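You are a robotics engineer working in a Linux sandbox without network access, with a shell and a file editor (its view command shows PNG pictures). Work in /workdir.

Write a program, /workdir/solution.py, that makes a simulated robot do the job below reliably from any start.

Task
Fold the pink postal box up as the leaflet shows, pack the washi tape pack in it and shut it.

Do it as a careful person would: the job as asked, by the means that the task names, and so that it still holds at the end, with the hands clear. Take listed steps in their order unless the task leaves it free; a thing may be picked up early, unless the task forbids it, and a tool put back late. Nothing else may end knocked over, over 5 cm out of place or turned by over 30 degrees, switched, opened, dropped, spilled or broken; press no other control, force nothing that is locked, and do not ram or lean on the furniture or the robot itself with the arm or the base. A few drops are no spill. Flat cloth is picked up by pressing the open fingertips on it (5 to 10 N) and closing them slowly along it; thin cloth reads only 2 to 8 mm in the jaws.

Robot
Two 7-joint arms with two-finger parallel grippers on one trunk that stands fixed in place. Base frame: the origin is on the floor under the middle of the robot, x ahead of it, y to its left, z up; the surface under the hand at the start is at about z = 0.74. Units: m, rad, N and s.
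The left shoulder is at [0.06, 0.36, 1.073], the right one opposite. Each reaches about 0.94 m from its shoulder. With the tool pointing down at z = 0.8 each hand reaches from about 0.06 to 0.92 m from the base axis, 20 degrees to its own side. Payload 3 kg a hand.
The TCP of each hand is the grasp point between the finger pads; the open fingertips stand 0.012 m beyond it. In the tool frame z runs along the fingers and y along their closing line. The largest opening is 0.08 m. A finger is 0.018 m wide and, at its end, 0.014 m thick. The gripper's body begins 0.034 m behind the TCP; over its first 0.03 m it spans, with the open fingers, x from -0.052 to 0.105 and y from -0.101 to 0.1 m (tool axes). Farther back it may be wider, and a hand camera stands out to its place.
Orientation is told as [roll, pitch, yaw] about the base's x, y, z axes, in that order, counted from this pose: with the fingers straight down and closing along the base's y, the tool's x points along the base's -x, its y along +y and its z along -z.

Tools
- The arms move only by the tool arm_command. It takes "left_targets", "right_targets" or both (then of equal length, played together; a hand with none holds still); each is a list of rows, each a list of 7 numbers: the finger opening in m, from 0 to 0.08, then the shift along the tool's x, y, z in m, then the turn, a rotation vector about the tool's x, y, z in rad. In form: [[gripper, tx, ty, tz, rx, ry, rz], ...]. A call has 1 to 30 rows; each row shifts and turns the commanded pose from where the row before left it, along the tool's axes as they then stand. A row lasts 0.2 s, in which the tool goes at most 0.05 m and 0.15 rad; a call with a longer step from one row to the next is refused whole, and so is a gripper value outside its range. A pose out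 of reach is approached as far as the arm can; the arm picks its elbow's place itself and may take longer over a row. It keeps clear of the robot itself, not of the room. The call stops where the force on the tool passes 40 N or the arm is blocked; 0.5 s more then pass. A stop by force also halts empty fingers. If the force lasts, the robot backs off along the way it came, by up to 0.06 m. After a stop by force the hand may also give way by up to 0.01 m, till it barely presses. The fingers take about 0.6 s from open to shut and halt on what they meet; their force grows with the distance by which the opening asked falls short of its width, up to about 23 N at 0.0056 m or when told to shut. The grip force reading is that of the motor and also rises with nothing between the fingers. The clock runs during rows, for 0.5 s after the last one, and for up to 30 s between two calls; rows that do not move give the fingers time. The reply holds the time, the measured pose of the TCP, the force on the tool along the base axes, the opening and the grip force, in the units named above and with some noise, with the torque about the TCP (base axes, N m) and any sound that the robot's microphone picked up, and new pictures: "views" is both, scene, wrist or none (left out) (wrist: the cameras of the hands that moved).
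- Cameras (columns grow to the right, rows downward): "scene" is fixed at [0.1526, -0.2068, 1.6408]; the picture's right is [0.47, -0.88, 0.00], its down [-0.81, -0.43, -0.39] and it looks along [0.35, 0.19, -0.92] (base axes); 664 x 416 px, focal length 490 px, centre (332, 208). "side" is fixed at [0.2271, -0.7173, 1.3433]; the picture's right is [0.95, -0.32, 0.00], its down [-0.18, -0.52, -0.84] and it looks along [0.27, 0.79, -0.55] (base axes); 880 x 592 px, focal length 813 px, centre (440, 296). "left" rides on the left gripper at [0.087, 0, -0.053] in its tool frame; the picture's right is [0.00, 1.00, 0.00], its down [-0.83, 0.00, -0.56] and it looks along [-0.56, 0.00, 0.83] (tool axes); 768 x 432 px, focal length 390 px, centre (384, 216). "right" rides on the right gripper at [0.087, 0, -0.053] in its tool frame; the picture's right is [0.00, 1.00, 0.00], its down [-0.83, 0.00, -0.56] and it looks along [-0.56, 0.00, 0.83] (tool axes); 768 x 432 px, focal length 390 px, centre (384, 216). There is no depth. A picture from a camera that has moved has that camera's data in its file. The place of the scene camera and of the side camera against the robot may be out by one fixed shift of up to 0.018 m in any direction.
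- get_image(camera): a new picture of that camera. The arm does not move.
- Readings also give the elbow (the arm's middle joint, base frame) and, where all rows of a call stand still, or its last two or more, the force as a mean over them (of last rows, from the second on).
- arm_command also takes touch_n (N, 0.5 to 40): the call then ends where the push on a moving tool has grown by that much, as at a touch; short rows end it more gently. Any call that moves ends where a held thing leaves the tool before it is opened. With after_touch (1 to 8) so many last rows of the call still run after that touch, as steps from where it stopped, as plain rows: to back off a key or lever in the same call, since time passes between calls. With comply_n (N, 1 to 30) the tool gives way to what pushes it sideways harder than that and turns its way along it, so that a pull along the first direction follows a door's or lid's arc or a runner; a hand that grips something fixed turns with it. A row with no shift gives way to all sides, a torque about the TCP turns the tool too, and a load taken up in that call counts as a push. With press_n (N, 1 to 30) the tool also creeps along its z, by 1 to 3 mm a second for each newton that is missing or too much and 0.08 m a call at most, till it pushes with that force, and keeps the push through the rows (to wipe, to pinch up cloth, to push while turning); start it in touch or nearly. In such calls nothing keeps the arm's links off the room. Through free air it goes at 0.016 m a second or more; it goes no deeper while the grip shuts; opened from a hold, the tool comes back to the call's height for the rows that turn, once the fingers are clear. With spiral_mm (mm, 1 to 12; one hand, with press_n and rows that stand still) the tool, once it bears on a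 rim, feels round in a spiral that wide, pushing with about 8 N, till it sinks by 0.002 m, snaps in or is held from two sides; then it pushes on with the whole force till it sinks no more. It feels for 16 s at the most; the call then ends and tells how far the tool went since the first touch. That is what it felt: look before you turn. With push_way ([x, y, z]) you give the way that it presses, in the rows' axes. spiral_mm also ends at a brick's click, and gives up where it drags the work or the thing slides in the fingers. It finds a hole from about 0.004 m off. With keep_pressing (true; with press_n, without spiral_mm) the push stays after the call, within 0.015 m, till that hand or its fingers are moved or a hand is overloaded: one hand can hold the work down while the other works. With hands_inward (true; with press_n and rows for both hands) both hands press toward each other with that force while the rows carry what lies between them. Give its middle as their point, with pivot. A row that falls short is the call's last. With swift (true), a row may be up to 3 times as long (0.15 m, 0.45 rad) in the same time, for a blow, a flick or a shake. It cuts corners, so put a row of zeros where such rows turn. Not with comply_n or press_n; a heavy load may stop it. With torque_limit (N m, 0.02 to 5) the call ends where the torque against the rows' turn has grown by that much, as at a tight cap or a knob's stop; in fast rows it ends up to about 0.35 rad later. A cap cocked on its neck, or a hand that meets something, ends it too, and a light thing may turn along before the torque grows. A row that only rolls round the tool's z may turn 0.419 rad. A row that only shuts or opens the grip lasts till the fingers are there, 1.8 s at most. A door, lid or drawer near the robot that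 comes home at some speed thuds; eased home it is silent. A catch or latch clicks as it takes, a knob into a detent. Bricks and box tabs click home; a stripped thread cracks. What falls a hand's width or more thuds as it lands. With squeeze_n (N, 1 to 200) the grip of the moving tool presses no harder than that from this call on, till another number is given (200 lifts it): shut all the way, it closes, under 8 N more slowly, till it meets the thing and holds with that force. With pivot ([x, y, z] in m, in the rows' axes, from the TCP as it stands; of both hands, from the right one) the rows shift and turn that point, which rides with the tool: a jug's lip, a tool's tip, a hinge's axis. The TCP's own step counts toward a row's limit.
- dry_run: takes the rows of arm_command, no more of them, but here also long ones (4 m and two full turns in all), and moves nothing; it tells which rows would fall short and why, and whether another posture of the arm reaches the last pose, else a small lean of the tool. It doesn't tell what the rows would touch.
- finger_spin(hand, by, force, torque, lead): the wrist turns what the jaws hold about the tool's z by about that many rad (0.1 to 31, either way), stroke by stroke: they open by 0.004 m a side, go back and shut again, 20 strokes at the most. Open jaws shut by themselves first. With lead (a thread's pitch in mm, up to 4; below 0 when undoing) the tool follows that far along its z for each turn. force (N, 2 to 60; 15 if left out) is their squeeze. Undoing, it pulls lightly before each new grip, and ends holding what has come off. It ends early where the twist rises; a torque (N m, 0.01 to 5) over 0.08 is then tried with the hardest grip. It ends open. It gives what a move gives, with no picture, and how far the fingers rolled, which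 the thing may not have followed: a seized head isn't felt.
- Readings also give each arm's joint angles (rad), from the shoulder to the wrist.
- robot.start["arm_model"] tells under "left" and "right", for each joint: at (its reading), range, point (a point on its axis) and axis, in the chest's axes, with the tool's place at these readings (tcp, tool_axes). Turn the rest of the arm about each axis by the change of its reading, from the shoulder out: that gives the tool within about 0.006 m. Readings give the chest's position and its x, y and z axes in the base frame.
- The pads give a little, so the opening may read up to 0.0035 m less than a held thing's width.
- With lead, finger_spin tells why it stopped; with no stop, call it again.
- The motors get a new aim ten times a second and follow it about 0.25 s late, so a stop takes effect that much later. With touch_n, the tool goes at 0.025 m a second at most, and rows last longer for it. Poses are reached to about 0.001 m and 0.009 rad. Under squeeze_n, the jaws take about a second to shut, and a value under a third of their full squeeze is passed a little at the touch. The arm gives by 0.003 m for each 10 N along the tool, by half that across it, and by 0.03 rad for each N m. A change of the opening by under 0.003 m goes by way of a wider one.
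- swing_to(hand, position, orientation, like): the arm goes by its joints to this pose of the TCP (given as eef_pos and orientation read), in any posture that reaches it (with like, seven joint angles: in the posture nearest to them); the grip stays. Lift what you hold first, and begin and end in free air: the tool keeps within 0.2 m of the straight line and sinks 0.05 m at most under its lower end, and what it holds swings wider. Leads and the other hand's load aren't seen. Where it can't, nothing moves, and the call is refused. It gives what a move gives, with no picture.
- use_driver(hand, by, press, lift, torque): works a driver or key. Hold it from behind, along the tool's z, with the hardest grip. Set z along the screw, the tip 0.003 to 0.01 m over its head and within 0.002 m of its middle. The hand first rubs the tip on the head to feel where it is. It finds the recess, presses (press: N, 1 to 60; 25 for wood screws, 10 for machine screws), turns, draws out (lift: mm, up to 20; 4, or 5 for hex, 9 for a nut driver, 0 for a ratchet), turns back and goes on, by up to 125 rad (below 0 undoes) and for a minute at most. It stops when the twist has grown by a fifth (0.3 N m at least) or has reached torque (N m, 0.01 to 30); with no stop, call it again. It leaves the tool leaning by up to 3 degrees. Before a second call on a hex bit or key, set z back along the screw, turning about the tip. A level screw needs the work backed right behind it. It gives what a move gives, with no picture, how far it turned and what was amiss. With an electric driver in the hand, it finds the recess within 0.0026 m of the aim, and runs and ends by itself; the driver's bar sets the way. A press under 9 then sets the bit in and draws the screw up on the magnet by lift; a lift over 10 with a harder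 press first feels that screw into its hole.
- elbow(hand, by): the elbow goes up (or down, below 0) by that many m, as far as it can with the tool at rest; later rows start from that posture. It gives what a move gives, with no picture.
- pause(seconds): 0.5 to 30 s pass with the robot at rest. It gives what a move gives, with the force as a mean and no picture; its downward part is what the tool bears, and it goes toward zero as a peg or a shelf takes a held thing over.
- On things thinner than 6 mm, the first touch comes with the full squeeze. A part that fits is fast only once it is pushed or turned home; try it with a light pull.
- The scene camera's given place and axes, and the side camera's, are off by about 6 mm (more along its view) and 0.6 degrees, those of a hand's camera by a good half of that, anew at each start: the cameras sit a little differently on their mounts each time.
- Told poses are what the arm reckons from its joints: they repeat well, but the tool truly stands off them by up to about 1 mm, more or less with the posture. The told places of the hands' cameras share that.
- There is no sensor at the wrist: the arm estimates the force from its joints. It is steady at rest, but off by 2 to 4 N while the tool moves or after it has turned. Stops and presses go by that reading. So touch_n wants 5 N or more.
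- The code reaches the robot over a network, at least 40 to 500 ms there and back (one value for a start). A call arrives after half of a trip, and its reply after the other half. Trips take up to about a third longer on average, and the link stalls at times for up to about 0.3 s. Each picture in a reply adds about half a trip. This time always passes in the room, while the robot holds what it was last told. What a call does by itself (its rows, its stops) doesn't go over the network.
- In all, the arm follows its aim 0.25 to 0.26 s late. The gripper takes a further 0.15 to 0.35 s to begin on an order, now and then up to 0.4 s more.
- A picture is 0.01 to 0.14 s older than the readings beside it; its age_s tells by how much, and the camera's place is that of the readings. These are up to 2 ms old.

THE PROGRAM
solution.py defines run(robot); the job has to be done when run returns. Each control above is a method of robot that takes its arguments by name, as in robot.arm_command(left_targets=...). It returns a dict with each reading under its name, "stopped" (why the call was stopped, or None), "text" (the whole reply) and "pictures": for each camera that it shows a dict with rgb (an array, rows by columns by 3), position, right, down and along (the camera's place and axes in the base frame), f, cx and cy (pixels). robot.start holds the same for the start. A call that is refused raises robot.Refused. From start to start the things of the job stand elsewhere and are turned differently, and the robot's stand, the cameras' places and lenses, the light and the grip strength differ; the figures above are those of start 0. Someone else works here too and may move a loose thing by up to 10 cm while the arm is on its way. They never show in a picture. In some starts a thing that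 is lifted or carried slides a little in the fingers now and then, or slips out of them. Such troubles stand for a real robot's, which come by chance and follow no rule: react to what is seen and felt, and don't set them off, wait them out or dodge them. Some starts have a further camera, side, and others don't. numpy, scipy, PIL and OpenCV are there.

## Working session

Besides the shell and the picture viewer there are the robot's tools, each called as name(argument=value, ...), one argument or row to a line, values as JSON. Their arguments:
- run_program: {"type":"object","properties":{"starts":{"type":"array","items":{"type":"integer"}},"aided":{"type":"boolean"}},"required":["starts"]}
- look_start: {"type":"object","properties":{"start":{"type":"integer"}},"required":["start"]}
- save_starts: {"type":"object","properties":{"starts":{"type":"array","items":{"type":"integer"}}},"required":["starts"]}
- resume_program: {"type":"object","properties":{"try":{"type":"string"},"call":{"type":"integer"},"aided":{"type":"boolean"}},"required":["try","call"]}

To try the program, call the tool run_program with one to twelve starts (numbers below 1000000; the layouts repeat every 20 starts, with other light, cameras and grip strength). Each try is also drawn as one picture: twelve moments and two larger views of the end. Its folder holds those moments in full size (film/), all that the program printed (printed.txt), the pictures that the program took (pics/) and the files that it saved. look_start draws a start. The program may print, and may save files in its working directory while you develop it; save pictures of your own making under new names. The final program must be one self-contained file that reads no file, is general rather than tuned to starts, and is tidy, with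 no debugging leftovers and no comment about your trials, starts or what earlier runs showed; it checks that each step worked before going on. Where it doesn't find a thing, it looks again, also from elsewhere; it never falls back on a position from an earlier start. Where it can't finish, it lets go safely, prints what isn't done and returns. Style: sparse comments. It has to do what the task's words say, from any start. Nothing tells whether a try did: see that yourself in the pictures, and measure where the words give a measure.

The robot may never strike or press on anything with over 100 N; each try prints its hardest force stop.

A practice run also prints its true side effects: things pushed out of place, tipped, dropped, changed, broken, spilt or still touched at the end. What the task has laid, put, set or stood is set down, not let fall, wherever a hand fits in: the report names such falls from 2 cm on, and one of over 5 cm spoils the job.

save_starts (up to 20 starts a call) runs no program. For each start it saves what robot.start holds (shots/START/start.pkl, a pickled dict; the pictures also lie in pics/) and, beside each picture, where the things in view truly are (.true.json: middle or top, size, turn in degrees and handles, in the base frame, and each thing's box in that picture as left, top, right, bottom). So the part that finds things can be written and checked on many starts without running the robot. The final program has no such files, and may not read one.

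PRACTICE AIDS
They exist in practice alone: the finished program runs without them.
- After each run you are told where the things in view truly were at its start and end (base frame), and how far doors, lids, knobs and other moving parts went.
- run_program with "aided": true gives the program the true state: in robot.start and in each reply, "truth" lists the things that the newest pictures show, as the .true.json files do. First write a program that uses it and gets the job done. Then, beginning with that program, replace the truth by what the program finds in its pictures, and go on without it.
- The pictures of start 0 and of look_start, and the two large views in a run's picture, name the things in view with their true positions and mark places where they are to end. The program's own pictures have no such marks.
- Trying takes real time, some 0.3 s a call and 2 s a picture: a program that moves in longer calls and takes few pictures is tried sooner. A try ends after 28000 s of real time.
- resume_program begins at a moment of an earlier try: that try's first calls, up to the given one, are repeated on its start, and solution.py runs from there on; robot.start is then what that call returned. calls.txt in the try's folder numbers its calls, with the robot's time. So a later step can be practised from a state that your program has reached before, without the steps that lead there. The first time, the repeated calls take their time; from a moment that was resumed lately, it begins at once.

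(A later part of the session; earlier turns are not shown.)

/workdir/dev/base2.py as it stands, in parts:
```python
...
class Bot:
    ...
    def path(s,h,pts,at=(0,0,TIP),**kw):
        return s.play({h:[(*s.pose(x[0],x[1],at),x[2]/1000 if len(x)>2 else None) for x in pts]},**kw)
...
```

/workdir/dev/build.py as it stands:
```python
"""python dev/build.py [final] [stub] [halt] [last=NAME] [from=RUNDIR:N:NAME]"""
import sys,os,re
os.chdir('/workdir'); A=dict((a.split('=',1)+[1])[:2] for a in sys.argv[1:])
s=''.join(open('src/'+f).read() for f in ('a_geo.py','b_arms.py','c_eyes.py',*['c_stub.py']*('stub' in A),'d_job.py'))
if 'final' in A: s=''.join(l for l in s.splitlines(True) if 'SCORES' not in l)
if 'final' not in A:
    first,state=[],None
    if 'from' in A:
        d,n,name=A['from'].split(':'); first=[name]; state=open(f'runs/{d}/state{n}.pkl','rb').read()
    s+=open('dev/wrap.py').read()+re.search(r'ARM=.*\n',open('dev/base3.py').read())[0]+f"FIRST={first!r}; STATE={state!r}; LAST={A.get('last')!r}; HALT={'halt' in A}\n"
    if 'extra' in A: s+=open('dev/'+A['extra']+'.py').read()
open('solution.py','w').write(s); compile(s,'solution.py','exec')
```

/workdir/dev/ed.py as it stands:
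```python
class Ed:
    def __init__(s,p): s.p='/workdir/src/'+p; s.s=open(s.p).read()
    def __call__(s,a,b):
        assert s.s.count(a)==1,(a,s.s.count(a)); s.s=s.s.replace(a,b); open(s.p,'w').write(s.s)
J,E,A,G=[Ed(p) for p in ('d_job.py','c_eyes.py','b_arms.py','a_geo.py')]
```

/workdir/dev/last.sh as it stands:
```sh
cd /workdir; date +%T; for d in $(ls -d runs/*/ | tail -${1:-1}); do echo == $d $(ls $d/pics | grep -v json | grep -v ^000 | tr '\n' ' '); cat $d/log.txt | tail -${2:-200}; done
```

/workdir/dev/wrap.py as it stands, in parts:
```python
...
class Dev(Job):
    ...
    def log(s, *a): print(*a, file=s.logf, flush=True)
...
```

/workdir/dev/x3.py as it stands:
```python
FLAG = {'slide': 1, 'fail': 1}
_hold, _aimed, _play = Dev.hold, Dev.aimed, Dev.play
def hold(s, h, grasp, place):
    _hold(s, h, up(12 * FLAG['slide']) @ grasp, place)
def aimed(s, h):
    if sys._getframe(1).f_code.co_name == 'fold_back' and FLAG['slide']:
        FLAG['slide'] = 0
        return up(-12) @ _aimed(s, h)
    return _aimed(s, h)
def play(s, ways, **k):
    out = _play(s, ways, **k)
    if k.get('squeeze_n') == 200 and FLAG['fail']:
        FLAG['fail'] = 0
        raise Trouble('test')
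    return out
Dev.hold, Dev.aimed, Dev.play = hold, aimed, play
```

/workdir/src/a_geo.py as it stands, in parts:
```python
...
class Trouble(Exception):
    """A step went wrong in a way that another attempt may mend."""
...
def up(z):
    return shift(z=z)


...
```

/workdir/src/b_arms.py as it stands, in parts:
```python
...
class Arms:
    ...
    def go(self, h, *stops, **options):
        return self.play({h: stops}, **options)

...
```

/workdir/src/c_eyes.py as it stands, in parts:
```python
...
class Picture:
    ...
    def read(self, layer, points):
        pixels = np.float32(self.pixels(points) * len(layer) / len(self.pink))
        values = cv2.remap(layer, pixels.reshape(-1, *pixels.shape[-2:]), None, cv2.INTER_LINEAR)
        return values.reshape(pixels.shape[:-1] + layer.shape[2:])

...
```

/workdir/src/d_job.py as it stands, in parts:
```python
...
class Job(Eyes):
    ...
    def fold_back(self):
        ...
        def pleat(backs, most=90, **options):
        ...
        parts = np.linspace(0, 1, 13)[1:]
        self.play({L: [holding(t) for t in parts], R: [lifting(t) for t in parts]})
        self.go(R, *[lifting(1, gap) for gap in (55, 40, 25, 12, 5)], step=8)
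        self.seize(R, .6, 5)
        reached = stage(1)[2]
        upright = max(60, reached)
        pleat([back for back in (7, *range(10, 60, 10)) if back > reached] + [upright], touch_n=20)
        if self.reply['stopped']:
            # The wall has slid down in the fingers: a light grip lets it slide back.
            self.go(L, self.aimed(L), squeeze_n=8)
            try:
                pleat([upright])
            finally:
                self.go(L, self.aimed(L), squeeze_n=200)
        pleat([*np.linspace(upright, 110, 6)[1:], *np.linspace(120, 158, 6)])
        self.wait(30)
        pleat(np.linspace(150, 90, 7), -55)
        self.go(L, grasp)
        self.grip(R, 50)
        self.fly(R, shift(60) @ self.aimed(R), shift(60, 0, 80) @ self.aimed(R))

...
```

resume_program(
  try="080_start41",
  call=122,
  aided=true,
)

```text
start 41: the program ran to its end; ended at 322 s after 54 calls; force stops 1, the hardest at 40 N; side effects: post box front is still touched; picture: runs/083_start41/film.png
truly, at the start (base frame, m): pink postal box middle [0.486, -0.123, 0.741], turned -97.0 degrees; washi tape pack middle [0.45, 0.088, 0.751], turned 9.0 degrees; pink postal box inside top [0.49, -0.124, 0.742], turned -97.0 degrees; pink postal box left inner wall middle [0.506, 0.043, 0.741], turned to -0.0 degrees (shut 90.0, open 0.0); pink postal box left wall top middle [0.503, 0.017, 0.741], turned to -0.0 degrees (shut 90.0, open 0.0); pink postal box right lid wing middle [0.629, -0.241, 0.741], turned to 0.0 degrees (shut 90.0, open 0.0); pink postal box right back ear middle [0.548, -0.243, 0.741], turned to 0.0 degrees (shut 90.0, open 0.0); pink postal box left outer wall middle [0.499, -0.009, 0.741], turned to -0.0 degrees (shut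 90.0, open 0.0); pink postal box right inner wall middle [0.466, -0.289, 0.741], turned to 0.0 degrees (shut 90.0, open 0.0); pink postal box left back ear middle [0.574, -0.021, 0.741], turned to 0.0 degrees (shut 90.0, open 0.0); pink postal box right wall top middle [0.469, -0.264, 0.741], turned to 0.0 degrees (shut 90.0, open 0.0); pink postal box right outer wall middle [0.472, -0.237, 0.741], turned to -0.0 degrees (shut 90.0, open 0.0); letter peg middle [0.58, -0.55, 0.767], turned -90.0 degrees; pink postal box left front ear middle [0.424, -0.004, 0.741], turned to -0.0 degrees (shut 90.0, open 0.0); letter peg middle [0.525, -0.55, 0.767], turned -90.0 degrees; pink postal box left lid wing middle [0.653, -0.042, 0.741], turned to 0.0 degrees (shut 90.0, open 0.0)
truly, at the end (base frame, m): pink postal box middle [0.415, -0.143, 0.752], turned -90.0 degrees; washi tape pack middle [0.664, 0.078, 0.75], turned 0.0 degrees; pink postal box inside top [0.419, -0.143, 0.752], turned -90.0 degrees; pink postal box front wall middle [0.363, -0.142, 0.786], turned to 78.4 degrees (shut 90.0, open 0.0); pink postal box right front ear middle [0.362, -0.254, 0.784], turned to -0.5 degrees (shut 90.0, open 0.0); pink postal box back wall middle [0.474, -0.143, 0.764], turned to 86.2 degrees (shut 90.0, open 0.0); pink postal box right outer wall middle [0.414, -0.258, 0.752], turned to 0.9 degrees (shut 90.0, open 0.0); pink postal box right wall top middle [0.414, -0.284, 0.752], turned to -0.0 degrees (shut 90.0, open 0.0); pink postal box left outer wall middle [0.416, -0.028, 0.752], turned to -0.2 degrees (shut 90.0, open 0.0); pink postal box right back ear middle [0.478, -0.254, 0.761], turned to -14.9 degrees (shut 90.0, open 0.0); pink postal box right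 inner wall middle [0.414, -0.31, 0.753], turned to 0.0 degrees (shut 90.0, open 0.0); pink postal box lid middle [0.53, -0.144, 0.803], turned to -57.9 degrees (shut 90.0, open 0.0); pink postal box left back ear middle [0.481, -0.033, 0.761], turned to -17.7 degrees (shut 90.0, open 0.0); pink postal box right lid wing middle [0.532, -0.244, 0.803], turned to 1.2 degrees (shut 90.0, open 0.0); pink postal box left inner wall middle [0.416, 0.024, 0.752], turned to -0.0 degrees (shut 90.0, open 0.0); pink postal box left lid wing middle [0.533, -0.044, 0.804], turned to -0.2 degrees (shut 90.0, open 0.0)
truly, parts that move: pink postal box left inner wall turns from 90 (shut) to 0 (open) degrees: -0 at the start, -0 to -0 on the way, -0 at the end; pink postal box left wall top turns from 90 (shut) to 0 (open) degrees: -0 at the start, -0 to -0 on the way, -0 at the end; pink postal box right lid wing turns from 90 (shut) to 0 (open) degrees: 0 at the start, -2.1 to 4.8 on the way, 1.2 at the end; pink postal box right back ear turns from 90 (shut) to 0 (open) degrees: 0 at the start, -36.9 to 0.4 on the way, -14.9 at the end; pink postal box left outer wall turns from 90 (shut) to 0 (open) degrees: -0 at the start, -1.7 to 0.7 on the way, -0.2 at the end; pink postal box right inner wall turns from 90 (shut) to 0 (open) degrees: 0 at the start, 0 to 0 on the way, 0 at the end; pink postal box left back ear turns from 90 (shut) to 0 (open) degrees: 0 at the start, -39.4 to 0.6 on the way, -17.7 at the end; pink postal box right wall top turns from 90 (shut) to 0 (open) degrees: 0 at the start, 0 to 0 on the way, -0 at the end
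```

```bash
cd /workdir && sh dev/last.sh 1 | grep -v "view+\|SAID\|withdraw\|rise\|hover\|hold+" | sed -n 11,40p | cut -c1-200
```

```text
  136:222 fold_back+43 r[102 150 104] e[0.1 1.0 0.1] F[-5 0 0] g1.7 |[1 -6 30] -0/23 lid=2
  137:226 pleat+8 l[17 -55 40] e[-0.3 -0.3 12.2] F[-2 -2 3] g1.4 r[103 102 118] e[0.7 7.3 10.4] F[2 4 2] g1.7 |[1 -4 9] -0/9 lid=34 back=32 front=101 !!stopped in row 10 (left hand): the force on the 
  138:227 fold_back+49 l[17 -55 40] e[-0.3 -0.3 0.0] F[-3 -1 1] g1.7 |[1 -5 9] -0/9
  139:228 pleat+8 l[19 -54 37] e[0.8 0.3 9.3] F[-1 -1 0] g2.0 r[103 99 112] e[0.7 4.1 4.6] F[1 5 0] g1.7 |[1 -3 4] -0/3 lid=24 back=47 front=96 !!stopped in row 1 (left hand): the force on the tool pa
  140:230 fold_back+53 l[19 -55 37] e[0.1 -1.2 0.0] F[-2 -1 0] g1.7 |[2 -3 4] -0/3
TROUBLE test
  146:237 release+3 l[18 -55 39] e[-0.5 0.4 -1.0] F[1 -1 0] g29.6 |[0 0 14] -0/14 front=86
  152 LOOK 0.74 moved[-0.8 -0.8 -0.2] front=94 back=3 lid=10 ERR[-0.6 -2.2 0.2] lid=10(15) back=3(15) front=94(86)
  156 LOOK 0.86 moved[0.6 2.9 0.5] front=90 back=-3 lid=18 tuck=-1 lw=2 ERR[0.0 0.7 0.7] lid=18(15) back=-3(15)
  160 LOOK 0.95 moved[-1.8 -0.9 -0.3] front=82 back=3 ERR[-1.8 -0.3 0.4] back=3(16)
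  161:263 fold_back+37 swing_to |[2 0 12] 1/11
  162:265 fold_back+38 l[20 -48 137] e[-0.1 -0.3 -0.3] F[3 0 0] g1.7 r[112 156 79] e[-0.2 -0.5 -0.1] F[3 0 0] g69.9 |[2 -11 95] 1/44 front=56
  163:267 fold_back+39 r[81 156 33] e[0.6 -0.1 0.4] F[4 1 0] g69.9 |[1 -12 95] 2/45 rw=2 lid=18 back=20
  164:270 fold_back+41 l[20 -53 48] e[-0.1 -0.1 -0.1] F[2 0 0] g1.7 r[102 134 133] e[0.1 0.4 0.7] F[1 2 2] g69.9 |[2 1 42] 1/1 back=24 front=89
  165:272 fold_back+42 r[102 150 104] e[0.1 0.6 0.8] F[-1 1 2] g5.5 |[2 1 41] 1/2 rw=5 lid=16
  166:273 fold_back+43 r[102 151 104] e[0.5 2.3 0.7] F[2 5 0] g1.7 |[2 -1 43] -0/1 rw=0 lid=-6 back=34 front=91
  167:277 pleat+8 l[19 -53 28] e[-0.4 -0.9 0.3] F[-1 -1 -2] g1.7 r[102 96 108] e[-0.1 1.2 0.8] F[1 4 1] g1.7 |[2 -1 12] -0/11 lid=17 back=68 front=79
  168:280 pleat+8 l[18 -61 23] e[-2.0 -3.5 -4.3] F[-4 -5 -9] g1.7 r[103 61 70] e[1.4 5.3 6.5] F[4 10 19] g2.6 |[1 -7 10] -0/9 rw=-2 rbe=-13 lbe=-12 lid=-105 back=151 front=71
  169:311 fold_back+55 pause l[18 -60 25] e[-1.5 -2.4 -2.4] F[-3 -3 -6] g1.7 r[103 58 68] e[1.1 2.1 4.5] F[4 5 14] g2.3 |[1 -6 11] -0/10 rbe=-37 lbe=-39 lid=-108 back=157
  170:314 pleat+8 l[19 -56 27] e[-0.9 0.1 -0.3] F[0 2 -4] g1.7 r[102 106 86] e[0.4 -0.1 0.5] F[2 1 3] g1.7 |[1 -2 12] -0/11 rw=0 rbe=-19 lbe=-20 lid=-54 back=100
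  171:314 fold_back+57 l[20 -53 28] e[0.1 -0.5 0.0] F[-1 0 -2] g1.7 |[2 0 12] -0/11 lid=-57 back=103 front=78
  172:316 fold_back+58 r[102 107 86] e[-0.2 0.1 0.1] F[2 1 1] g49.9 |[2 0 12] 1/11 back=90
  173:318 fold_back+59 r[162 107 167] e[0.4 1.1 1.2] F[1 1 1] g49.9 |[2 0 12] 1/11 rbe=-16 back=87
  176 LOOK 0.89 moved[-1.7 1.3 -0.3] back=75 lid=-59 rbe=-9 rw=-1 ERR[-3.5 1.1 -0.9] lbe=-1(-18) back=75(86)
```

```bash
cd /workdir && python - <<'EOF'
import sys; sys.path.insert(0,'dev')
from ed import *
J("""            # The wall has slid down in the fingers: a light grip lets it slide back.
            self.go(L, self.aimed(L), squeeze_n=8)
            try:
                pleat([upright])
            finally:
                self.go(L, self.aimed(L), squeeze_n=200)
""","""            # The base has touched down early, so the wall has slid in the fingers.
            grasp = up((self.aimed(L) - grasp)[2, 3]) @ grasp
""")
s=open('dev/x3.py').read().replace("if k.get('squeeze_n') == 200 and FLAG['fail']:","if 0:"); open('dev/x3.py','w').write(s)
EOF
python dev/build.py from=080_start41:122:"folding the back" last="folding the back" extra=x3
```

```text
(no output)
```

resume_program(
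  try="080_start41",
  call=122,
  aided=true,
)

```text
start 41: the program ran to its end; ended at 272 s after 24 calls; force stops 0; side effects: post box front is still touched; picture: runs/084_start41/film.png
truly, at the start (base frame, m): pink postal box middle [0.486, -0.123, 0.741], turned -97.0 degrees; washi tape pack middle [0.45, 0.088, 0.751], turned 9.0 degrees; pink postal box inside top [0.49, -0.124, 0.742], turned -97.0 degrees; pink postal box left inner wall middle [0.506, 0.043, 0.741], turned to -0.0 degrees (shut 90.0, open 0.0); pink postal box left wall top middle [0.503, 0.017, 0.741], turned to -0.0 degrees (shut 90.0, open 0.0); pink postal box right lid wing middle [0.629, -0.241, 0.741], turned to 0.0 degrees (shut 90.0, open 0.0); pink postal box right back ear middle [0.548, -0.243, 0.741], turned to 0.0 degrees (shut 90.0, open 0.0); pink postal box left outer wall middle [0.499, -0.009, 0.741], turned to -0.0 degrees (shut 90.0, open 0.0); pink postal box right inner wall middle [0.466, -0.289, 0.741], turned to 0.0 degrees (shut 90.0, open 0.0); pink postal box left back ear middle [0.574, -0.021, 0.741], turned to 0.0 degrees (shut 90.0, open 0.0); pink postal box right wall top middle [0.469, -0.264, 0.741], turned to 0.0 degrees (shut 90.0, open 0.0); pink postal box right outer wall middle [0.472, -0.237, 0.741], turned to -0.0 degrees (shut 90.0, open 0.0); letter peg middle [0.58, -0.55, 0.767], turned -90.0 degrees; pink postal box left front ear middle [0.424, -0.004, 0.741], turned to -0.0 degrees (shut 90.0, open 0.0); letter peg middle [0.525, -0.55, 0.767], turned -90.0 degrees; pink postal box left lid wing middle [0.653, -0.042, 0.741], turned to 0.0 degrees (shut 90.0, open 0.0)
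truly, at the end (base frame, m): pink postal box middle [0.412, -0.144, 0.741], turned -91.0 degrees; washi tape pack middle [0.664, 0.078, 0.75], turned 0.0 degrees; pink postal box inside top [0.416, -0.145, 0.742], turned -91.0 degrees; pink postal box front wall middle [0.359, -0.144, 0.765], turned to 90.1 degrees (shut 90.0, open 0.0); pink postal box right front ear middle [0.357, -0.255, 0.763], turned to -0.5 degrees (shut 90.0, open 0.0); pink postal box back wall middle [0.468, -0.145, 0.765], turned to 84.9 degrees (shut 90.0, open 0.0); pink postal box right outer wall middle [0.41, -0.259, 0.741], turned to 0.3 degrees (shut 90.0, open 0.0); pink postal box left front ear middle [0.36, -0.032, 0.763], turned to -0.5 degrees (shut 90.0, open 0.0); pink postal box right wall top middle [0.41, -0.286, 0.741], turned to -0.0 degrees (shut 90.0, open 0.0); pink postal box left outer wall middle [0.414, -0.029, 0.741], turned to 0.0 degrees (shut 90.0, open 0.0); pink postal box right back ear middle [0.473, -0.256, 0.763], turned to -17.8 degrees (shut 90.0, open 0.0); pink postal box lid middle [0.519, -0.146, 0.807], turned to -64.3 degrees (shut 90.0, open 0.0); pink postal box right inner wall middle [0.409, -0.312, 0.741], turned to 0.0 degrees (shut 90.0, open 0.0); pink postal box left wall top middle [0.414, -0.003, 0.741], turned to 0.4 degrees (shut 90.0, open 0.0); pink postal box left back ear middle [0.477, -0.035, 0.763], turned to -19.4 degrees (shut 90.0, open 0.0); pink postal box right lid wing middle [0.519, -0.246, 0.808], turned to -0.6 degrees (shut 90.0, open 0.0)
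truly, parts that move: pink postal box left inner wall turns from 90 (shut) to 0 (open) degrees: -0 at the start, -0 to -0 on the way, -0 at the end; pink postal box left wall top turns from 90 (shut) to 0 (open) degrees: -0 at the start, -0 to 0.4 on the way, 0.4 at the end; pink postal box right lid wing turns from 90 (shut) to 0 (open) degrees: 0 at the start, -1.7 to 1.6 on the way, -0.6 at the end; pink postal box right back ear turns from 90 (shut) to 0 (open) degrees: 0 at the start, -35 to 0.4 on the way, -17.8 at the end; pink postal box left outer wall turns from 90 (shut) to 0 (open) degrees: -0 at the start, -0.1 to 0.5 on the way, 0 at the end; pink postal box right inner wall turns from 90 (shut) to 0 (open) degrees: 0 at the start, 0 to 0 on the way, 0 at the end; pink postal box left back ear turns from 90 (shut) to 0 (open) degrees: 0 at the start, -37.7 to 0.2 on the way, -19.4 at the end; pink postal box right wall top turns from 90 (shut) to 0 (open) degrees: 0 at the start, 0 to 0 on the way, -0 at the end
```

```bash
cd /workdir && sh dev/last.sh 1 | grep -v "view+\|SAID\|withdraw\|rise\|hover\|hold+" | sed -n 12,40p | cut -c1-170; cat > dev/x4.py <<'E'
FLAG = {'fail': 1}
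_play = Dev.play
def play(s, ways, **k):
    if sys._getframe(1).f_code.co_name == 'pleat' and not k and FLAG['fail']:
        FLAG['fail'] = 0
        _play(s, {h: w[:3] for h, w in ways.items()})
        raise Trouble('test')
    return _play(s, ways, **k)
Dev.play = play
E
python dev/build.py from=080_start41:122:"folding the back" last="folding the back" extra=x4
```

```text
  137:226 pleat+8 l[19 -54 40] e[0.9 0.1 11.9] F[-2 -2 3] g1.4 r[103 102 119] e[1.3 7.3 11.0] F[3 3 2] g1.7 |[2 -2 9] -0/9 lid=32 back=34 front=100 !!stopped in row 10 (l
  138:229 pleat+8 l[17 -65 39] e[-0.9 -2.2 0.8] F[-3 -5 3] g1.4 r[102 60 70] e[0.3 3.8 6.7] F[5 11 17] g1.7 |[1 -4 1] -0/0 rbe=-10 lid=-109 back=150 front=80
  139:260 fold_back+51 pause l[17 -65 39] e[-1.0 -2.3 0.8] F[-4 -4 4] g1.4 r[102 56 67] e[0.3 0.2 3.3] F[4 5 10] g1.7 |[1 -4 1] -0/0 rbe=-35 lbe=-38 lid=-114 back=156
  140:263 pleat+8 l[18 -60 39] e[-0.7 -0.3 0.2] F[-4 1 4] g1.4 r[101 105 86] e[-1.1 -1.9 0.4] F[2 1 3] g1.7 |[0 0 1] -0/0 rbe=-18 lbe=-19 lid=-65 back=98
  141:264 fold_back+53 l[19 -55 40] e[0.2 -0.8 0.0] F[-3 -2 5] g1.4 |[1 -1 1] -0/0 front=89
  142:266 fold_back+54 r[101 104 85] e[-1.4 -2.1 -0.5] F[1 1 1] g50.2 |[1 -1 1] -0/0 back=85
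  143:268 fold_back+55 r[161 106 166] e[-1.5 -0.1 0.0] F[1 0 2] g50.2 |[1 -1 1] -0/0
  146 LOOK 0.87 moved[0.0 -2.2 -0.1] back=83 lid=-62 ERR[-0.6 -0.9 0.2] rbe=0(-18) lbe=0(-19)
```

resume_program(
  try="080_start41",
  call=122,
  aided=true,
)

```text
start 41: the program ran to its end; ended at 356 s after 74 calls; force stops 0; side effects: post box front is still touched; picture: runs/085_start41/film.png
truly, at the start (base frame, m): pink postal box middle [0.486, -0.123, 0.741], turned -97.0 degrees; washi tape pack middle [0.45, 0.088, 0.751], turned 9.0 degrees; pink postal box inside top [0.49, -0.124, 0.742], turned -97.0 degrees; pink postal box left inner wall middle [0.506, 0.043, 0.741], turned to -0.0 degrees (shut 90.0, open 0.0); pink postal box left wall top middle [0.503, 0.017, 0.741], turned to -0.0 degrees (shut 90.0, open 0.0); pink postal box right lid wing middle [0.629, -0.241, 0.741], turned to 0.0 degrees (shut 90.0, open 0.0); pink postal box right back ear middle [0.548, -0.243, 0.741], turned to 0.0 degrees (shut 90.0, open 0.0); pink postal box left outer wall middle [0.499, -0.009, 0.741], turned to -0.0 degrees (shut 90.0, open 0.0); pink postal box right inner wall middle [0.466, -0.289, 0.741], turned to 0.0 degrees (shut 90.0, open 0.0); pink postal box left back ear middle [0.574, -0.021, 0.741], turned to 0.0 degrees (shut 90.0, open 0.0); pink postal box right wall top middle [0.469, -0.264, 0.741], turned to 0.0 degrees (shut 90.0, open 0.0); pink postal box right outer wall middle [0.472, -0.237, 0.741], turned to -0.0 degrees (shut 90.0, open 0.0); letter peg middle [0.58, -0.55, 0.767], turned -90.0 degrees; pink postal box left front ear middle [0.424, -0.004, 0.741], turned to -0.0 degrees (shut 90.0, open 0.0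); letter peg middle [0.525, -0.55, 0.767], turned -90.0 degrees; pink postal box left lid wing middle [0.653, -0.042, 0.741], turned to 0.0 degrees (shut 90.0, open 0.0)
truly, at the end (base frame, m): pink postal box middle [0.406, -0.146, 0.741], turned -92.0 degrees; washi tape pack middle [0.664, 0.078, 0.75], turned 0.0 degrees; pink postal box inside top [0.41, -0.146, 0.742], turned -92.0 degrees; pink postal box front wall middle [0.353, -0.144, 0.765], turned to 90.0 degrees (shut 90.0, open 0.0); pink postal box right front ear middle [0.349, -0.255, 0.764], turned to -0.5 degrees (shut 90.0, open 0.0); pink postal box back wall middle [0.463, -0.147, 0.765], turned to 83.0 degrees (shut 90.0, open 0.0); pink postal box right outer wall middle [0.403, -0.26, 0.741], turned to 0.7 degrees (shut 90.0, open 0.0); pink postal box right wall top middle [0.402, -0.287, 0.742], turned to 0.2 degrees (shut 90.0, open 0.0); pink postal box left outer wall middle [0.41, -0.031, 0.741], turned to 0.1 degrees (shut 90.0, open 0.0); pink postal box right back ear middle [0.466, -0.258, 0.762], turned to -18.0 degrees (shut 90.0, open 0.0); pink postal box lid middle [0.514, -0.149, 0.809], turned to -60.4 degrees (shut 90.0, open 0.0); pink postal box right inner wall middle [0.401, -0.313, 0.742], turned to 0.2 degrees (shut 90.0, open 0.0); pink postal box left back ear middle [0.474, -0.037, 0.762], turned to -19.4 degrees (shut 90.0, open 0.0); pink postal box right lid wing middle [0.513, -0.249, 0.81], turned to -0.1 degrees (shut 90.0, open 0.0); pink postal box left inner wall middle [0.411, 0.022, 0.741], turned to 0.2 degrees (shut 90.0, open 0.0); pink postal box left lid wing middle [0.519, -0.049, 0.81], turned to 0.1 degrees (shut 90.0, open 0.0)
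truly, parts that move: pink postal box left inner wall turns from 90 (shut) to 0 (open) degrees: -0 at the start, -0.2 to 0.2 on the way, 0.2 at the end; pink postal box left wall top turns from 90 (shut) to 0 (open) degrees: -0 at the start, -0.2 to -0 on the way, -0.2 at the end; pink postal box right lid wing turns from 90 (shut) to 0 (open) degrees: 0 at the start, -1.1 to 3.8 on the way, -0.1 at the end; pink postal box right back ear turns from 90 (shut) to 0 (open) degrees: 0 at the start, -35.6 to 0.4 on the way, -18 at the end; pink postal box left outer wall turns from 90 (shut) to 0 (open) degrees: -0 at the start, -1.7 to 0.3 on the way, 0.1 at the end; pink postal box right inner wall turns from 90 (shut) to 0 (open) degrees: 0 at the start, 0 to 0.2 on the way, 0.2 at the end; pink postal box left back ear turns from 90 (shut) to 0 (open) degrees: 0 at the start, -37.8 to 0.2 on the way, -19.4 at the end; pink postal box right wall top turns from 90 (shut) to 0 (open) degrees: 0 at the start, 0 to 0.2 on the way, 0.2 at the end
```

```bash
cd /workdir && sh dev/last.sh 1 | grep -v "view+\|SAID\|withdraw\|rise\|hover\|hold+" | sed -n 13,40p | cut -c1-170
```

```text
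  153 LOOK 0.97 moved[0.4 1.6 -0.2] front=89 ERR[-1.1 -0.2 -0.2]
  154:251 fold_back+37 swing_to |[1 0 1] 0/0
  155:253 fold_back+38 l[17 -50 137] e[-0.8 -0.4 -0.1] F[1 0 0] g1.7 r[113 157 79] e[0.1 0.5 0.1] F[-2 2 0] g69.9 |[0 -5 92] 0/22 front=79
  156:255 fold_back+39 r[81 156 32] e[0.3 -0.1 0.2] F[-2 1 -1] g69.9 |[0 -5 92] 0/22
  157:258 fold_back+41 l[18 -54 48] e[-0.1 0.6 0.1] F[1 -1 0] g1.7 r[102 134 133] e[-0.3 0.4 0.7] F[-4 2 2] g69.9 |[1 -3 40] 0/20 back=2 front=110
  158:260 fold_back+42 r[102 149 103] e[-0.3 -0.4 -0.2] F[-4 0 2] g5.8 |[1 -3 39] 0/20
  159:261 fold_back+43 r[102 149 104] e[0.4 -0.2 0.2] F[-3 1 1] g1.7 |[1 -3 38] 0/19 lid=5
  160:266 pleat+8 l[18 -56 28] e[0.5 -1.4 0.0] F[0 -4 2] g1.7 r[103 97 109] e[0.8 1.9 1.0] F[2 5 1] g1.7 |[1 -3 5] 0/4 lid=25 back=46 front=95
  161:267 pleat+8 l[18 -58 28] e[-0.1 -0.3 0.3] F[3 -5 -1] g1.7 r[102 85 107] e[0.4 1.5 0.8] F[1 5 1] g1.7 |[1 -2 1] 0/0 lid=-18 back=82 front=84
TROUBLE test
  166:273 release+3 l[18 -57 28] e[0.0 0.0 0.0] F[3 1 1] g29.9 |[1 0 1] 0/0
  172 LOOK 0.98 moved[0.1 0.0 0.2] front=82 back=31 ERR[-1.1 -0.1 0.0]
  176 LOOK 0.99 moved[0.7 0.0 0.1] ERR[-0.4 -0.1 0.1]
  180 LOOK 0.96 moved[-0.3 0.2 -0.1] front=89 ERR[-0.6 0.2 0.0]
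  181:299 fold_back+37 swing_to |[0 0 1] 0/0
  182:300 fold_back+38 l[17 -54 28] e[-0.4 -0.3 0.2] F[2 0 1] g1.7 r[113 141 104] e[0.1 -0.2 0.1] F[0 1 -3] g69.6 |[0 0 1] 0/0
  183:303 fold_back+39 r[81 141 57] e[0.3 0.7 0.2] F[2 2 -3] g69.6 |[1 0 1] 0/0
  184:306 fold_back+41 l[18 -55 48] e[-0.3 -1.1 0.3] F[3 0 1] g1.7 r[102 109 124] e[0.4 -0.1 -0.4] F[-1 2 0] g69.6 |[1 -1 22] 0/0 lid=2 back=43
  185:308 fold_back+42 r[102 131 101] e[-0.1 -0.3 -0.4] F[2 0 0] g4.6 |[0 -1 20] 0/2 back=46
  186:309 fold_back+43 r[102 132 102] e[0.1 0.1 -0.3] F[2 0 0] g1.7 |[1 -1 20] 0/1 lid=-1 back=48
  187:312 pleat+8 l[17 -54 28] e[-0.4 -0.3 0.1] F[-2 -1 0] g1.7 r[102 95 107] e[0.4 0.1 -0.2] F[0 2 -1] g1.7 |[1 0 1] 0/0 lid=12 back=62
  188:315 pleat+8 l[17 -61 28] e[-1.0 -1.5 0.5] F[-1 -4 1] g1.7 r[104 61 69] e[1.8 5.1 5.3] F[1 7 17] g2.0 |[0 -1 2] 0/1 rw=-1 rbe=-8 lbe=-8 lid=-108 back=148 front=78
  189:345 fold_back+51 pause l[17 -61 28] e[-0.8 -1.5 0.3] F[-2 -3 1] g1.7 r[103 58 65] e[1.3 1.6 1.6] F[0 2 6] g1.7 |[0 -1 2] 0/0 rbe=-36 lbe=-38 lid=-113 back=155
  190:348 pleat+8 l[17 -57 28] e[-0.7 -0.5 0.2] F[0 -2 0] g1.7 r[103 106 86] e[0.9 -0.2 0.3] F[1 0 3] g1.7 |[0 0 1] 0/0 rbe=-18 lbe=-19 lid=-57 back=92 front=82
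  191:349 fold_back+53 l[17 -54 28] e[-0.5 -0.8 0.1] F[0 -2 2] g1.7 |[1 0 1] 0/0 front=90
  192:350 fold_back+54 r[103 106 85] e[0.5 0.0 -1.2] F[-1 0 1] g49.9 |[1 0 1] 0/0 back=85
  193:352 fold_back+55 r[162 107 165] e[0.0 0.4 -0.6] F[0 -1 -1] g49.9 |[0 0 1] 0/0
  196 LOOK 0.86 moved[-0.6 -0.5 0.1] back=82 lid=-59 ERR[-1.3 -0.4 0.1] rbe=1(-18) lbe=-1(-19)
```

```bash
cd /workdir && python dev/build.py && cat > dev/sum.sh <<'E'
cd /workdir; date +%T; for d in runs/$1_*; do echo "== $d $(tail -1 $d/log.txt | cut -c1-60) minlook $(grep -o 'LOOK [0-9.]*' $d/log.txt | sort | head -1) $(grep -o 'PACK [0-9.]*' $d/log.txt | sort | head -2 | tr '\n' ' ') $(grep LOOK $d/log.txt | tail -1 | cut -c7-120)"; grep "^ .*limit" $d/log.txt | cut -c1-110; grep SAID $d/log.txt | cut -c1-110; grep -A12 Traceback $d/printed.txt | tail -3; done
E
```

```text
(no output)
```

run_program(
  starts=[60,62,64,66,69,72,73,75,76,79],
  aided=true,
)

```text
start 60: the program ran to its end; ended at 693 s after 369 calls; force stops 0; side effects: none; picture: runs/086_start60/film.png
truly, at the start (base frame, m): pink postal box middle [0.399, -0.103, 0.741], turned -75.0 degrees; washi tape pack middle [0.577, 0.136, 0.75], turned 153.0 degrees; pink postal box inside top [0.403, -0.102, 0.742], turned -75.0 degrees; pink postal box right inner wall middle [0.441, -0.264, 0.741], turned to 0.0 degrees (shut 90.0, open 0.0); pink postal box right wall top middle [0.435, -0.239, 0.741], turned to 0.0 degrees (shut 90.0, open 0.0); pink postal box right back ear middle [0.501, -0.191, 0.741], turned to 0.0 degrees (shut 90.0, open 0.0); pink postal box right outer wall middle [0.428, -0.214, 0.741], turned to 0.0 degrees (shut 90.0, open 0.0); letter peg middle [0.475, -0.45, 0.767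], turned -90.0 degrees; letter peg middle [0.53, -0.45, 0.767], turned -90.0 degrees; letter peg middle [0.42, -0.45, 0.767], turned -90.0 degrees; pink postal box right front ear middle [0.354, -0.23, 0.741], turned to -0.0 degrees (shut 90.0, open 0.0); pink postal box right lid wing middle [0.576, -0.16, 0.741], turned to 0.0 degrees (shut 90.0, open 0.0); letter rack middle [0.475, -0.45, 0.75], turned -90.0 degrees; pink postal box back wall middle [0.474, -0.083, 0.741], turned to -0.0 degrees (shut 90.0, open 0.0); pink postal box lid middle [0.548, -0.064, 0.741], turned to -0.0 degrees (shut 90.0, open 0.0); pink postal box front wall middle [0.325, -0.122, 0.741], turned to 0.0 degrees (shut 90.0, open 0.0)
truly, at the end (base frame, m): pink postal box middle [0.395, -0.042, 0.741], turned -76.0 degrees; washi tape pack middle [0.396, -0.042, 0.752], turned 104.0 degrees; pink postal box inside top [0.399, -0.041, 0.742], turned -76.0 degrees; pink postal box left wall top middle [0.374, 0.044, 0.789], turned to 86.3 degrees (shut 90.0, open 0.0); pink postal box right wall top middle [0.417, -0.128, 0.789], turned to 88.6 degrees (shut 90.0, open 0.0); pink postal box left back ear middle [0.404, 0.051, 0.765], turned to 89.4 degrees (shut 90.0, open 0.0); pink postal box left outer wall middle [0.373, 0.046, 0.765], turned to 89.4 degrees (shut 90.0, open 0.0); pink postal box right back ear middle [0.447, -0.121, 0.765], turned to 89.4 degrees (shut 90.0, open 0.0); pink postal box left lid wing middle [0.377, 0.037, 0.771], turned to 94.4 degrees (shut 90.0, open 0.0); pink postal box right outer wall middle [0.417, -0.13, 0.765], turned to 89.4 degrees (shut 90.0, open 0.0); pink postal box left inner wall middle [0.374, 0.041, 0.766], turned to 92.8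 degrees (shut 90.0, open 0.0); pink postal box right lid wing middle [0.416, -0.121, 0.771], turned to 93.3 degrees (shut 90.0, open 0.0); pink postal box right inner wall middle [0.416, -0.126, 0.766], turned to 91.3 degrees (shut 90.0, open 0.0); pink postal box right front ear middle [0.387, -0.136, 0.764], turned to 89.5 degrees (shut 90.0, open 0.0); pink postal box left front ear middle [0.344, 0.036, 0.764], turned to 89.5 degrees (shut 90.0, open 0.0); pink postal box lid middle [0.399, -0.041, 0.788], turned to 93.4 degrees (shut 90.0, open 0.0)
truly, parts that move: pink postal box right inner wall turns from 90 (shut) to 0 (open) degrees: 0 at the start, 0 to 105 on the way, 91.3 at the end; pink postal box right wall top turns from 90 (shut) to 0 (open) degrees: 0 at the start, 0 to 91.2 on the way, 88.6 at the end; pink postal box right back ear turns from 90 (shut) to 0 (open) degrees: 0 at the start, -35.4 to 150.6 on the way, 89.4 at the end; pink postal box right outer wall turns from 90 (shut) to 0 (open) degrees: 0 at the start, 0 to 90.5 on the way, 89.4 at the end; pink postal box right front ear turns from 90 (shut) to 0 (open) degrees: -0 at the start, -17.8 to 150.8 on the way, 89.5 at the end; pink postal box right lid wing turns from 90 (shut) to 0 (open) degrees: 0 at the start, -2.3 to 160.7 on the way, 93.3 at the end; pink postal box back wall turns from 90 (shut) to 0 (open) degrees: -0 at the start, -0 to 154.6 on the way, 87.1 at the end; pink postal box lid turns from 90 (shut) to 0 (open) degrees: -0 at the start, -112.6 to 93.4 on the way, 93.4 at the end

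start 62: the program ran to its end; ended at 692 s after 394 calls; force stops 2, the hardest at 40 N; side effects: none; picture: runs/086_start62/film.png
truly, at the start (base frame, m): pink postal box middle [0.377, -0.158, 0.741], turned -78.0 degrees; washi tape pack middle [0.524, 0.111, 0.75], turned 158.0 degrees; pink postal box inside top [0.381, -0.157, 0.742], turned -78.0 degrees; pink postal box right wall top middle [0.407, -0.297, 0.741], turned to 0.0 degrees (shut 90.0, open 0.0); pink postal box right outer wall middle [0.401, -0.271, 0.741], turned to 0.0 degrees (shut 90.0, open 0.0); pink postal box right inner wall middle [0.412, -0.322, 0.741], turned to 0.0 degrees (shut 90.0, open 0.0); pink postal box right back ear middle [0.475, -0.252, 0.741], turned to 0.0 degrees (shut 90.0, open 0.0); pink postal box right front ear middle [0.326, -0.283, 0.741], turned to -0.0 degrees (shut 90.0, open 0.0); pink postal box right lid wing middle [0.551, -0.224, 0.741], turned to 0.0 degrees (shut 90.0, open 0.0); pink postal box back wall middle [0.453, -0.142, 0.741], turned to -0.0 degrees (shut 90.0, open 0.0); pink postal box front wall middle [0.302, -0.174, 0.741], turned to 0.0 degrees (shut 90.0, open 0.0); letter peg middle [0.425, -0.5, 0.767], turned -90.0 degrees; letter peg middle [0.48, -0.5, 0.767], turned -90.0 degrees; letter peg middle [0.37, -0.5, 0.767], turned -90.0 degrees; pink postal box lid middle [0.528, -0.127, 0.741], turned to -0.0 degrees (shut 90.0, open 0.0); letter rack middle [0.425, -0.5, 0.75], turned -90.0 degrees
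truly, at the end (base frame, m): pink postal box middle [0.355, -0.041, 0.741], turned -75.0 degrees; washi tape pack middle [0.357, -0.041, 0.752], turned 105.0 degrees; pink postal box inside top [0.358, -0.04, 0.742], turned -75.0 degrees; pink postal box right wall top middle [0.378, -0.127, 0.789], turned to 90.4 degrees (shut 90.0, open 0.0); pink postal box left wall top middle [0.331, 0.045, 0.789], turned to 85.1 degrees (shut 90.0, open 0.0); pink postal box left back ear middle [0.361, 0.053, 0.764], turned to 89.5 degrees (shut 90.0, open 0.0); pink postal box right outer wall middle [0.378, -0.129, 0.765], turned to 89.5 degrees (shut 90.0, open 0.0); pink postal box right back ear middle [0.407, -0.119, 0.764], turned to 89.5 degrees (shut 90.0, open 0.0); pink postal box left outer wall middle [0.331, 0.047, 0.765], turned to 89.4 degrees (shut 90.0, open 0.0); pink postal box left lid wing middle [0.333, 0.037, 0.771], turned to 94.9 degrees (shut 90.0, open 0.0); pink postal box left inner wall middle [0.332, 0.042, 0.766], turned to 94.1 degrees (shut 90.0, open 0.0); pink postal box right lid wing middle [0.375, -0.12, 0.771], turned to 94.4 degrees (shut 90.0, open 0.0); pink postal box right inner wall middle [0.377, -0.124, 0.765], turned to 89.9 degrees (shut 90.0, open 0.0); pink postal box right front ear middle [0.348, -0.134, 0.763], turned to 89.5 degrees (shut 90.0, open 0.0); pink postal box left front ear middle [0.302, 0.037, 0.763], turned to 89.5 degrees (shut 90.0, open 0.0); pink postal box back wall middle [0.406, -0.027, 0.765], turned to 89.6 degrees (shut 90.0, open 0.0)
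truly, parts that move: pink postal box right wall top turns from 90 (shut) to 0 (open) degrees: 0 at the start, 0 to 91.9 on the way, 90.4 at the end; pink postal box right outer wall turns from 90 (shut) to 0 (open) degrees: 0 at the start, -0.1 to 90.5 on the way, 89.5 at the end; pink postal box right inner wall turns from 90 (shut) to 0 (open) degrees: 0 at the start, 0 to 107.7 on the way, 89.9 at the end; pink postal box right back ear turns from 90 (shut) to 0 (open) degrees: 0 at the start, -35.6 to 150.1 on the way, 89.5 at the end; pink postal box right front ear turns from 90 (shut) to 0 (open) degrees: -0 at the start, -20.3 to 153.6 on the way, 89.5 at the end; pink postal box right lid wing turns from 90 (shut) to 0 (open) degrees: 0 at the start, -1.4 to 162.2 on the way, 94.4 at the end; pink postal box back wall turns from 90 (shut) to 0 (open) degrees: -0 at the start, -0.1 to 154.6 on the way, 89.6 at the end; pink postal box front wall turns from 90 (shut) to 0 (open) degrees: 0 at the start, -0.3 to 146.2 on the way, 89.9 at the end

start 64: the program ran to its end; ended at 654 s after 367 calls; force stops 0; side effects: none; picture: runs/086_start64/film.png
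truly, at the start (base frame, m): pink postal box middle [0.369, -0.101, 0.741], turned -89.0 degrees; washi tape pack middle [0.583, 0.094, 0.75], turned 95.0 degrees; pink postal box inside top [0.373, -0.101, 0.742], turned -89.0 degrees; letter peg middle [0.53, -0.5, 0.767], turned -90.0 degrees; letter peg middle [0.475, -0.5, 0.767], turned -90.0 degrees; pink postal box right lid wing middle [0.527, -0.198, 0.741], turned to 0.0 degrees (shut 90.0, open 0.0); pink postal box right back ear middle [0.447, -0.211, 0.741], turned to 0.0 degrees (shut 90.0, open 0.0); letter peg middle [0.42, -0.5, 0.767], turned -90.0 degrees; letter rack middle [0.475, -0.5, 0.75], turned -90.0 degrees; pink postal box right inner wall middle [0.373, -0.268, 0.741], turned to 0.0 degrees (shut 90.0, open 0.0); pink postal box right wall top middle [0.372, -0.242, 0.741], turned to 0.0 degrees (shut 90.0, open 0.0); pink postal box right outer wall middle [0.372, -0.216, 0.741], turned to 0.0 degrees (shut 90.0, open 0.0); pink postal box lid middle [0.523, -0.098, 0.741], turned to -0.0 degrees (shut 90.0, open 0.0); pink postal box tuck flap middle [0.596, -0.096, 0.741], turned to -0.0 degrees (shut 90.0, open 0.0); leaflet middle [0.784, -0.115, 0.873], turned -90.0 degrees; pink postal box back wall middle [0.447, -0.099, 0.741], turned to -0.0 degrees (shut 90.0, open 0.0)
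truly, at the end (base frame, m): pink postal box middle [0.397, -0.041, 0.741], turned -75.0 degrees; washi tape pack middle [0.395, -0.043, 0.752], turned 105.0 degrees; pink postal box inside top [0.401, -0.04, 0.742], turned -75.0 degrees; pink postal box left wall top middle [0.374, 0.045, 0.789], turned to 86.7 degrees (shut 90.0, open 0.0); pink postal box right wall top middle [0.42, -0.127, 0.789], turned to 88.5 degrees (shut 90.0, open 0.0); pink postal box left back ear middle [0.404, 0.053, 0.764], turned to 89.4 degrees (shut 90.0, open 0.0); pink postal box left outer wall middle [0.373, 0.047, 0.765], turned to 89.4 degrees (shut 90.0, open 0.0); pink postal box left lid wing middle [0.377, 0.037, 0.771], turned to 95.8 degrees (shut 90.0, open 0.0); pink postal box right outer wall middle [0.42, -0.129, 0.765], turned to 89.5 degrees (shut 90.0, open 0.0); pink postal box left inner wall middle [0.374, 0.042, 0.766], turned to 92.4 degrees (shut 90.0, open 0.0); pink postal box right back ear middle [0.45, -0.118, 0.764], turned to 89.4 degrees (shut 90.0, open 0.0); pink postal box right lid wing middle [0.419, -0.119, 0.771], turned to 94.4 degrees (shut 90.0, open 0.0); pink postal box right inner wall middle [0.419, -0.124, 0.766], turned to 91.7 degrees (shut 90.0, open 0.0); pink postal box right front ear middle [0.39, -0.134, 0.764], turned to 89.5 degrees (shut 90.0, open 0.0); pink postal box left front ear middle [0.344, 0.037, 0.764], turned to 89.5 degrees (shut 90.0, open 0.0); pink postal box lid middle [0.4, -0.04, 0.789], turned to 92.6 degrees (shut 90.0, open 0.0)
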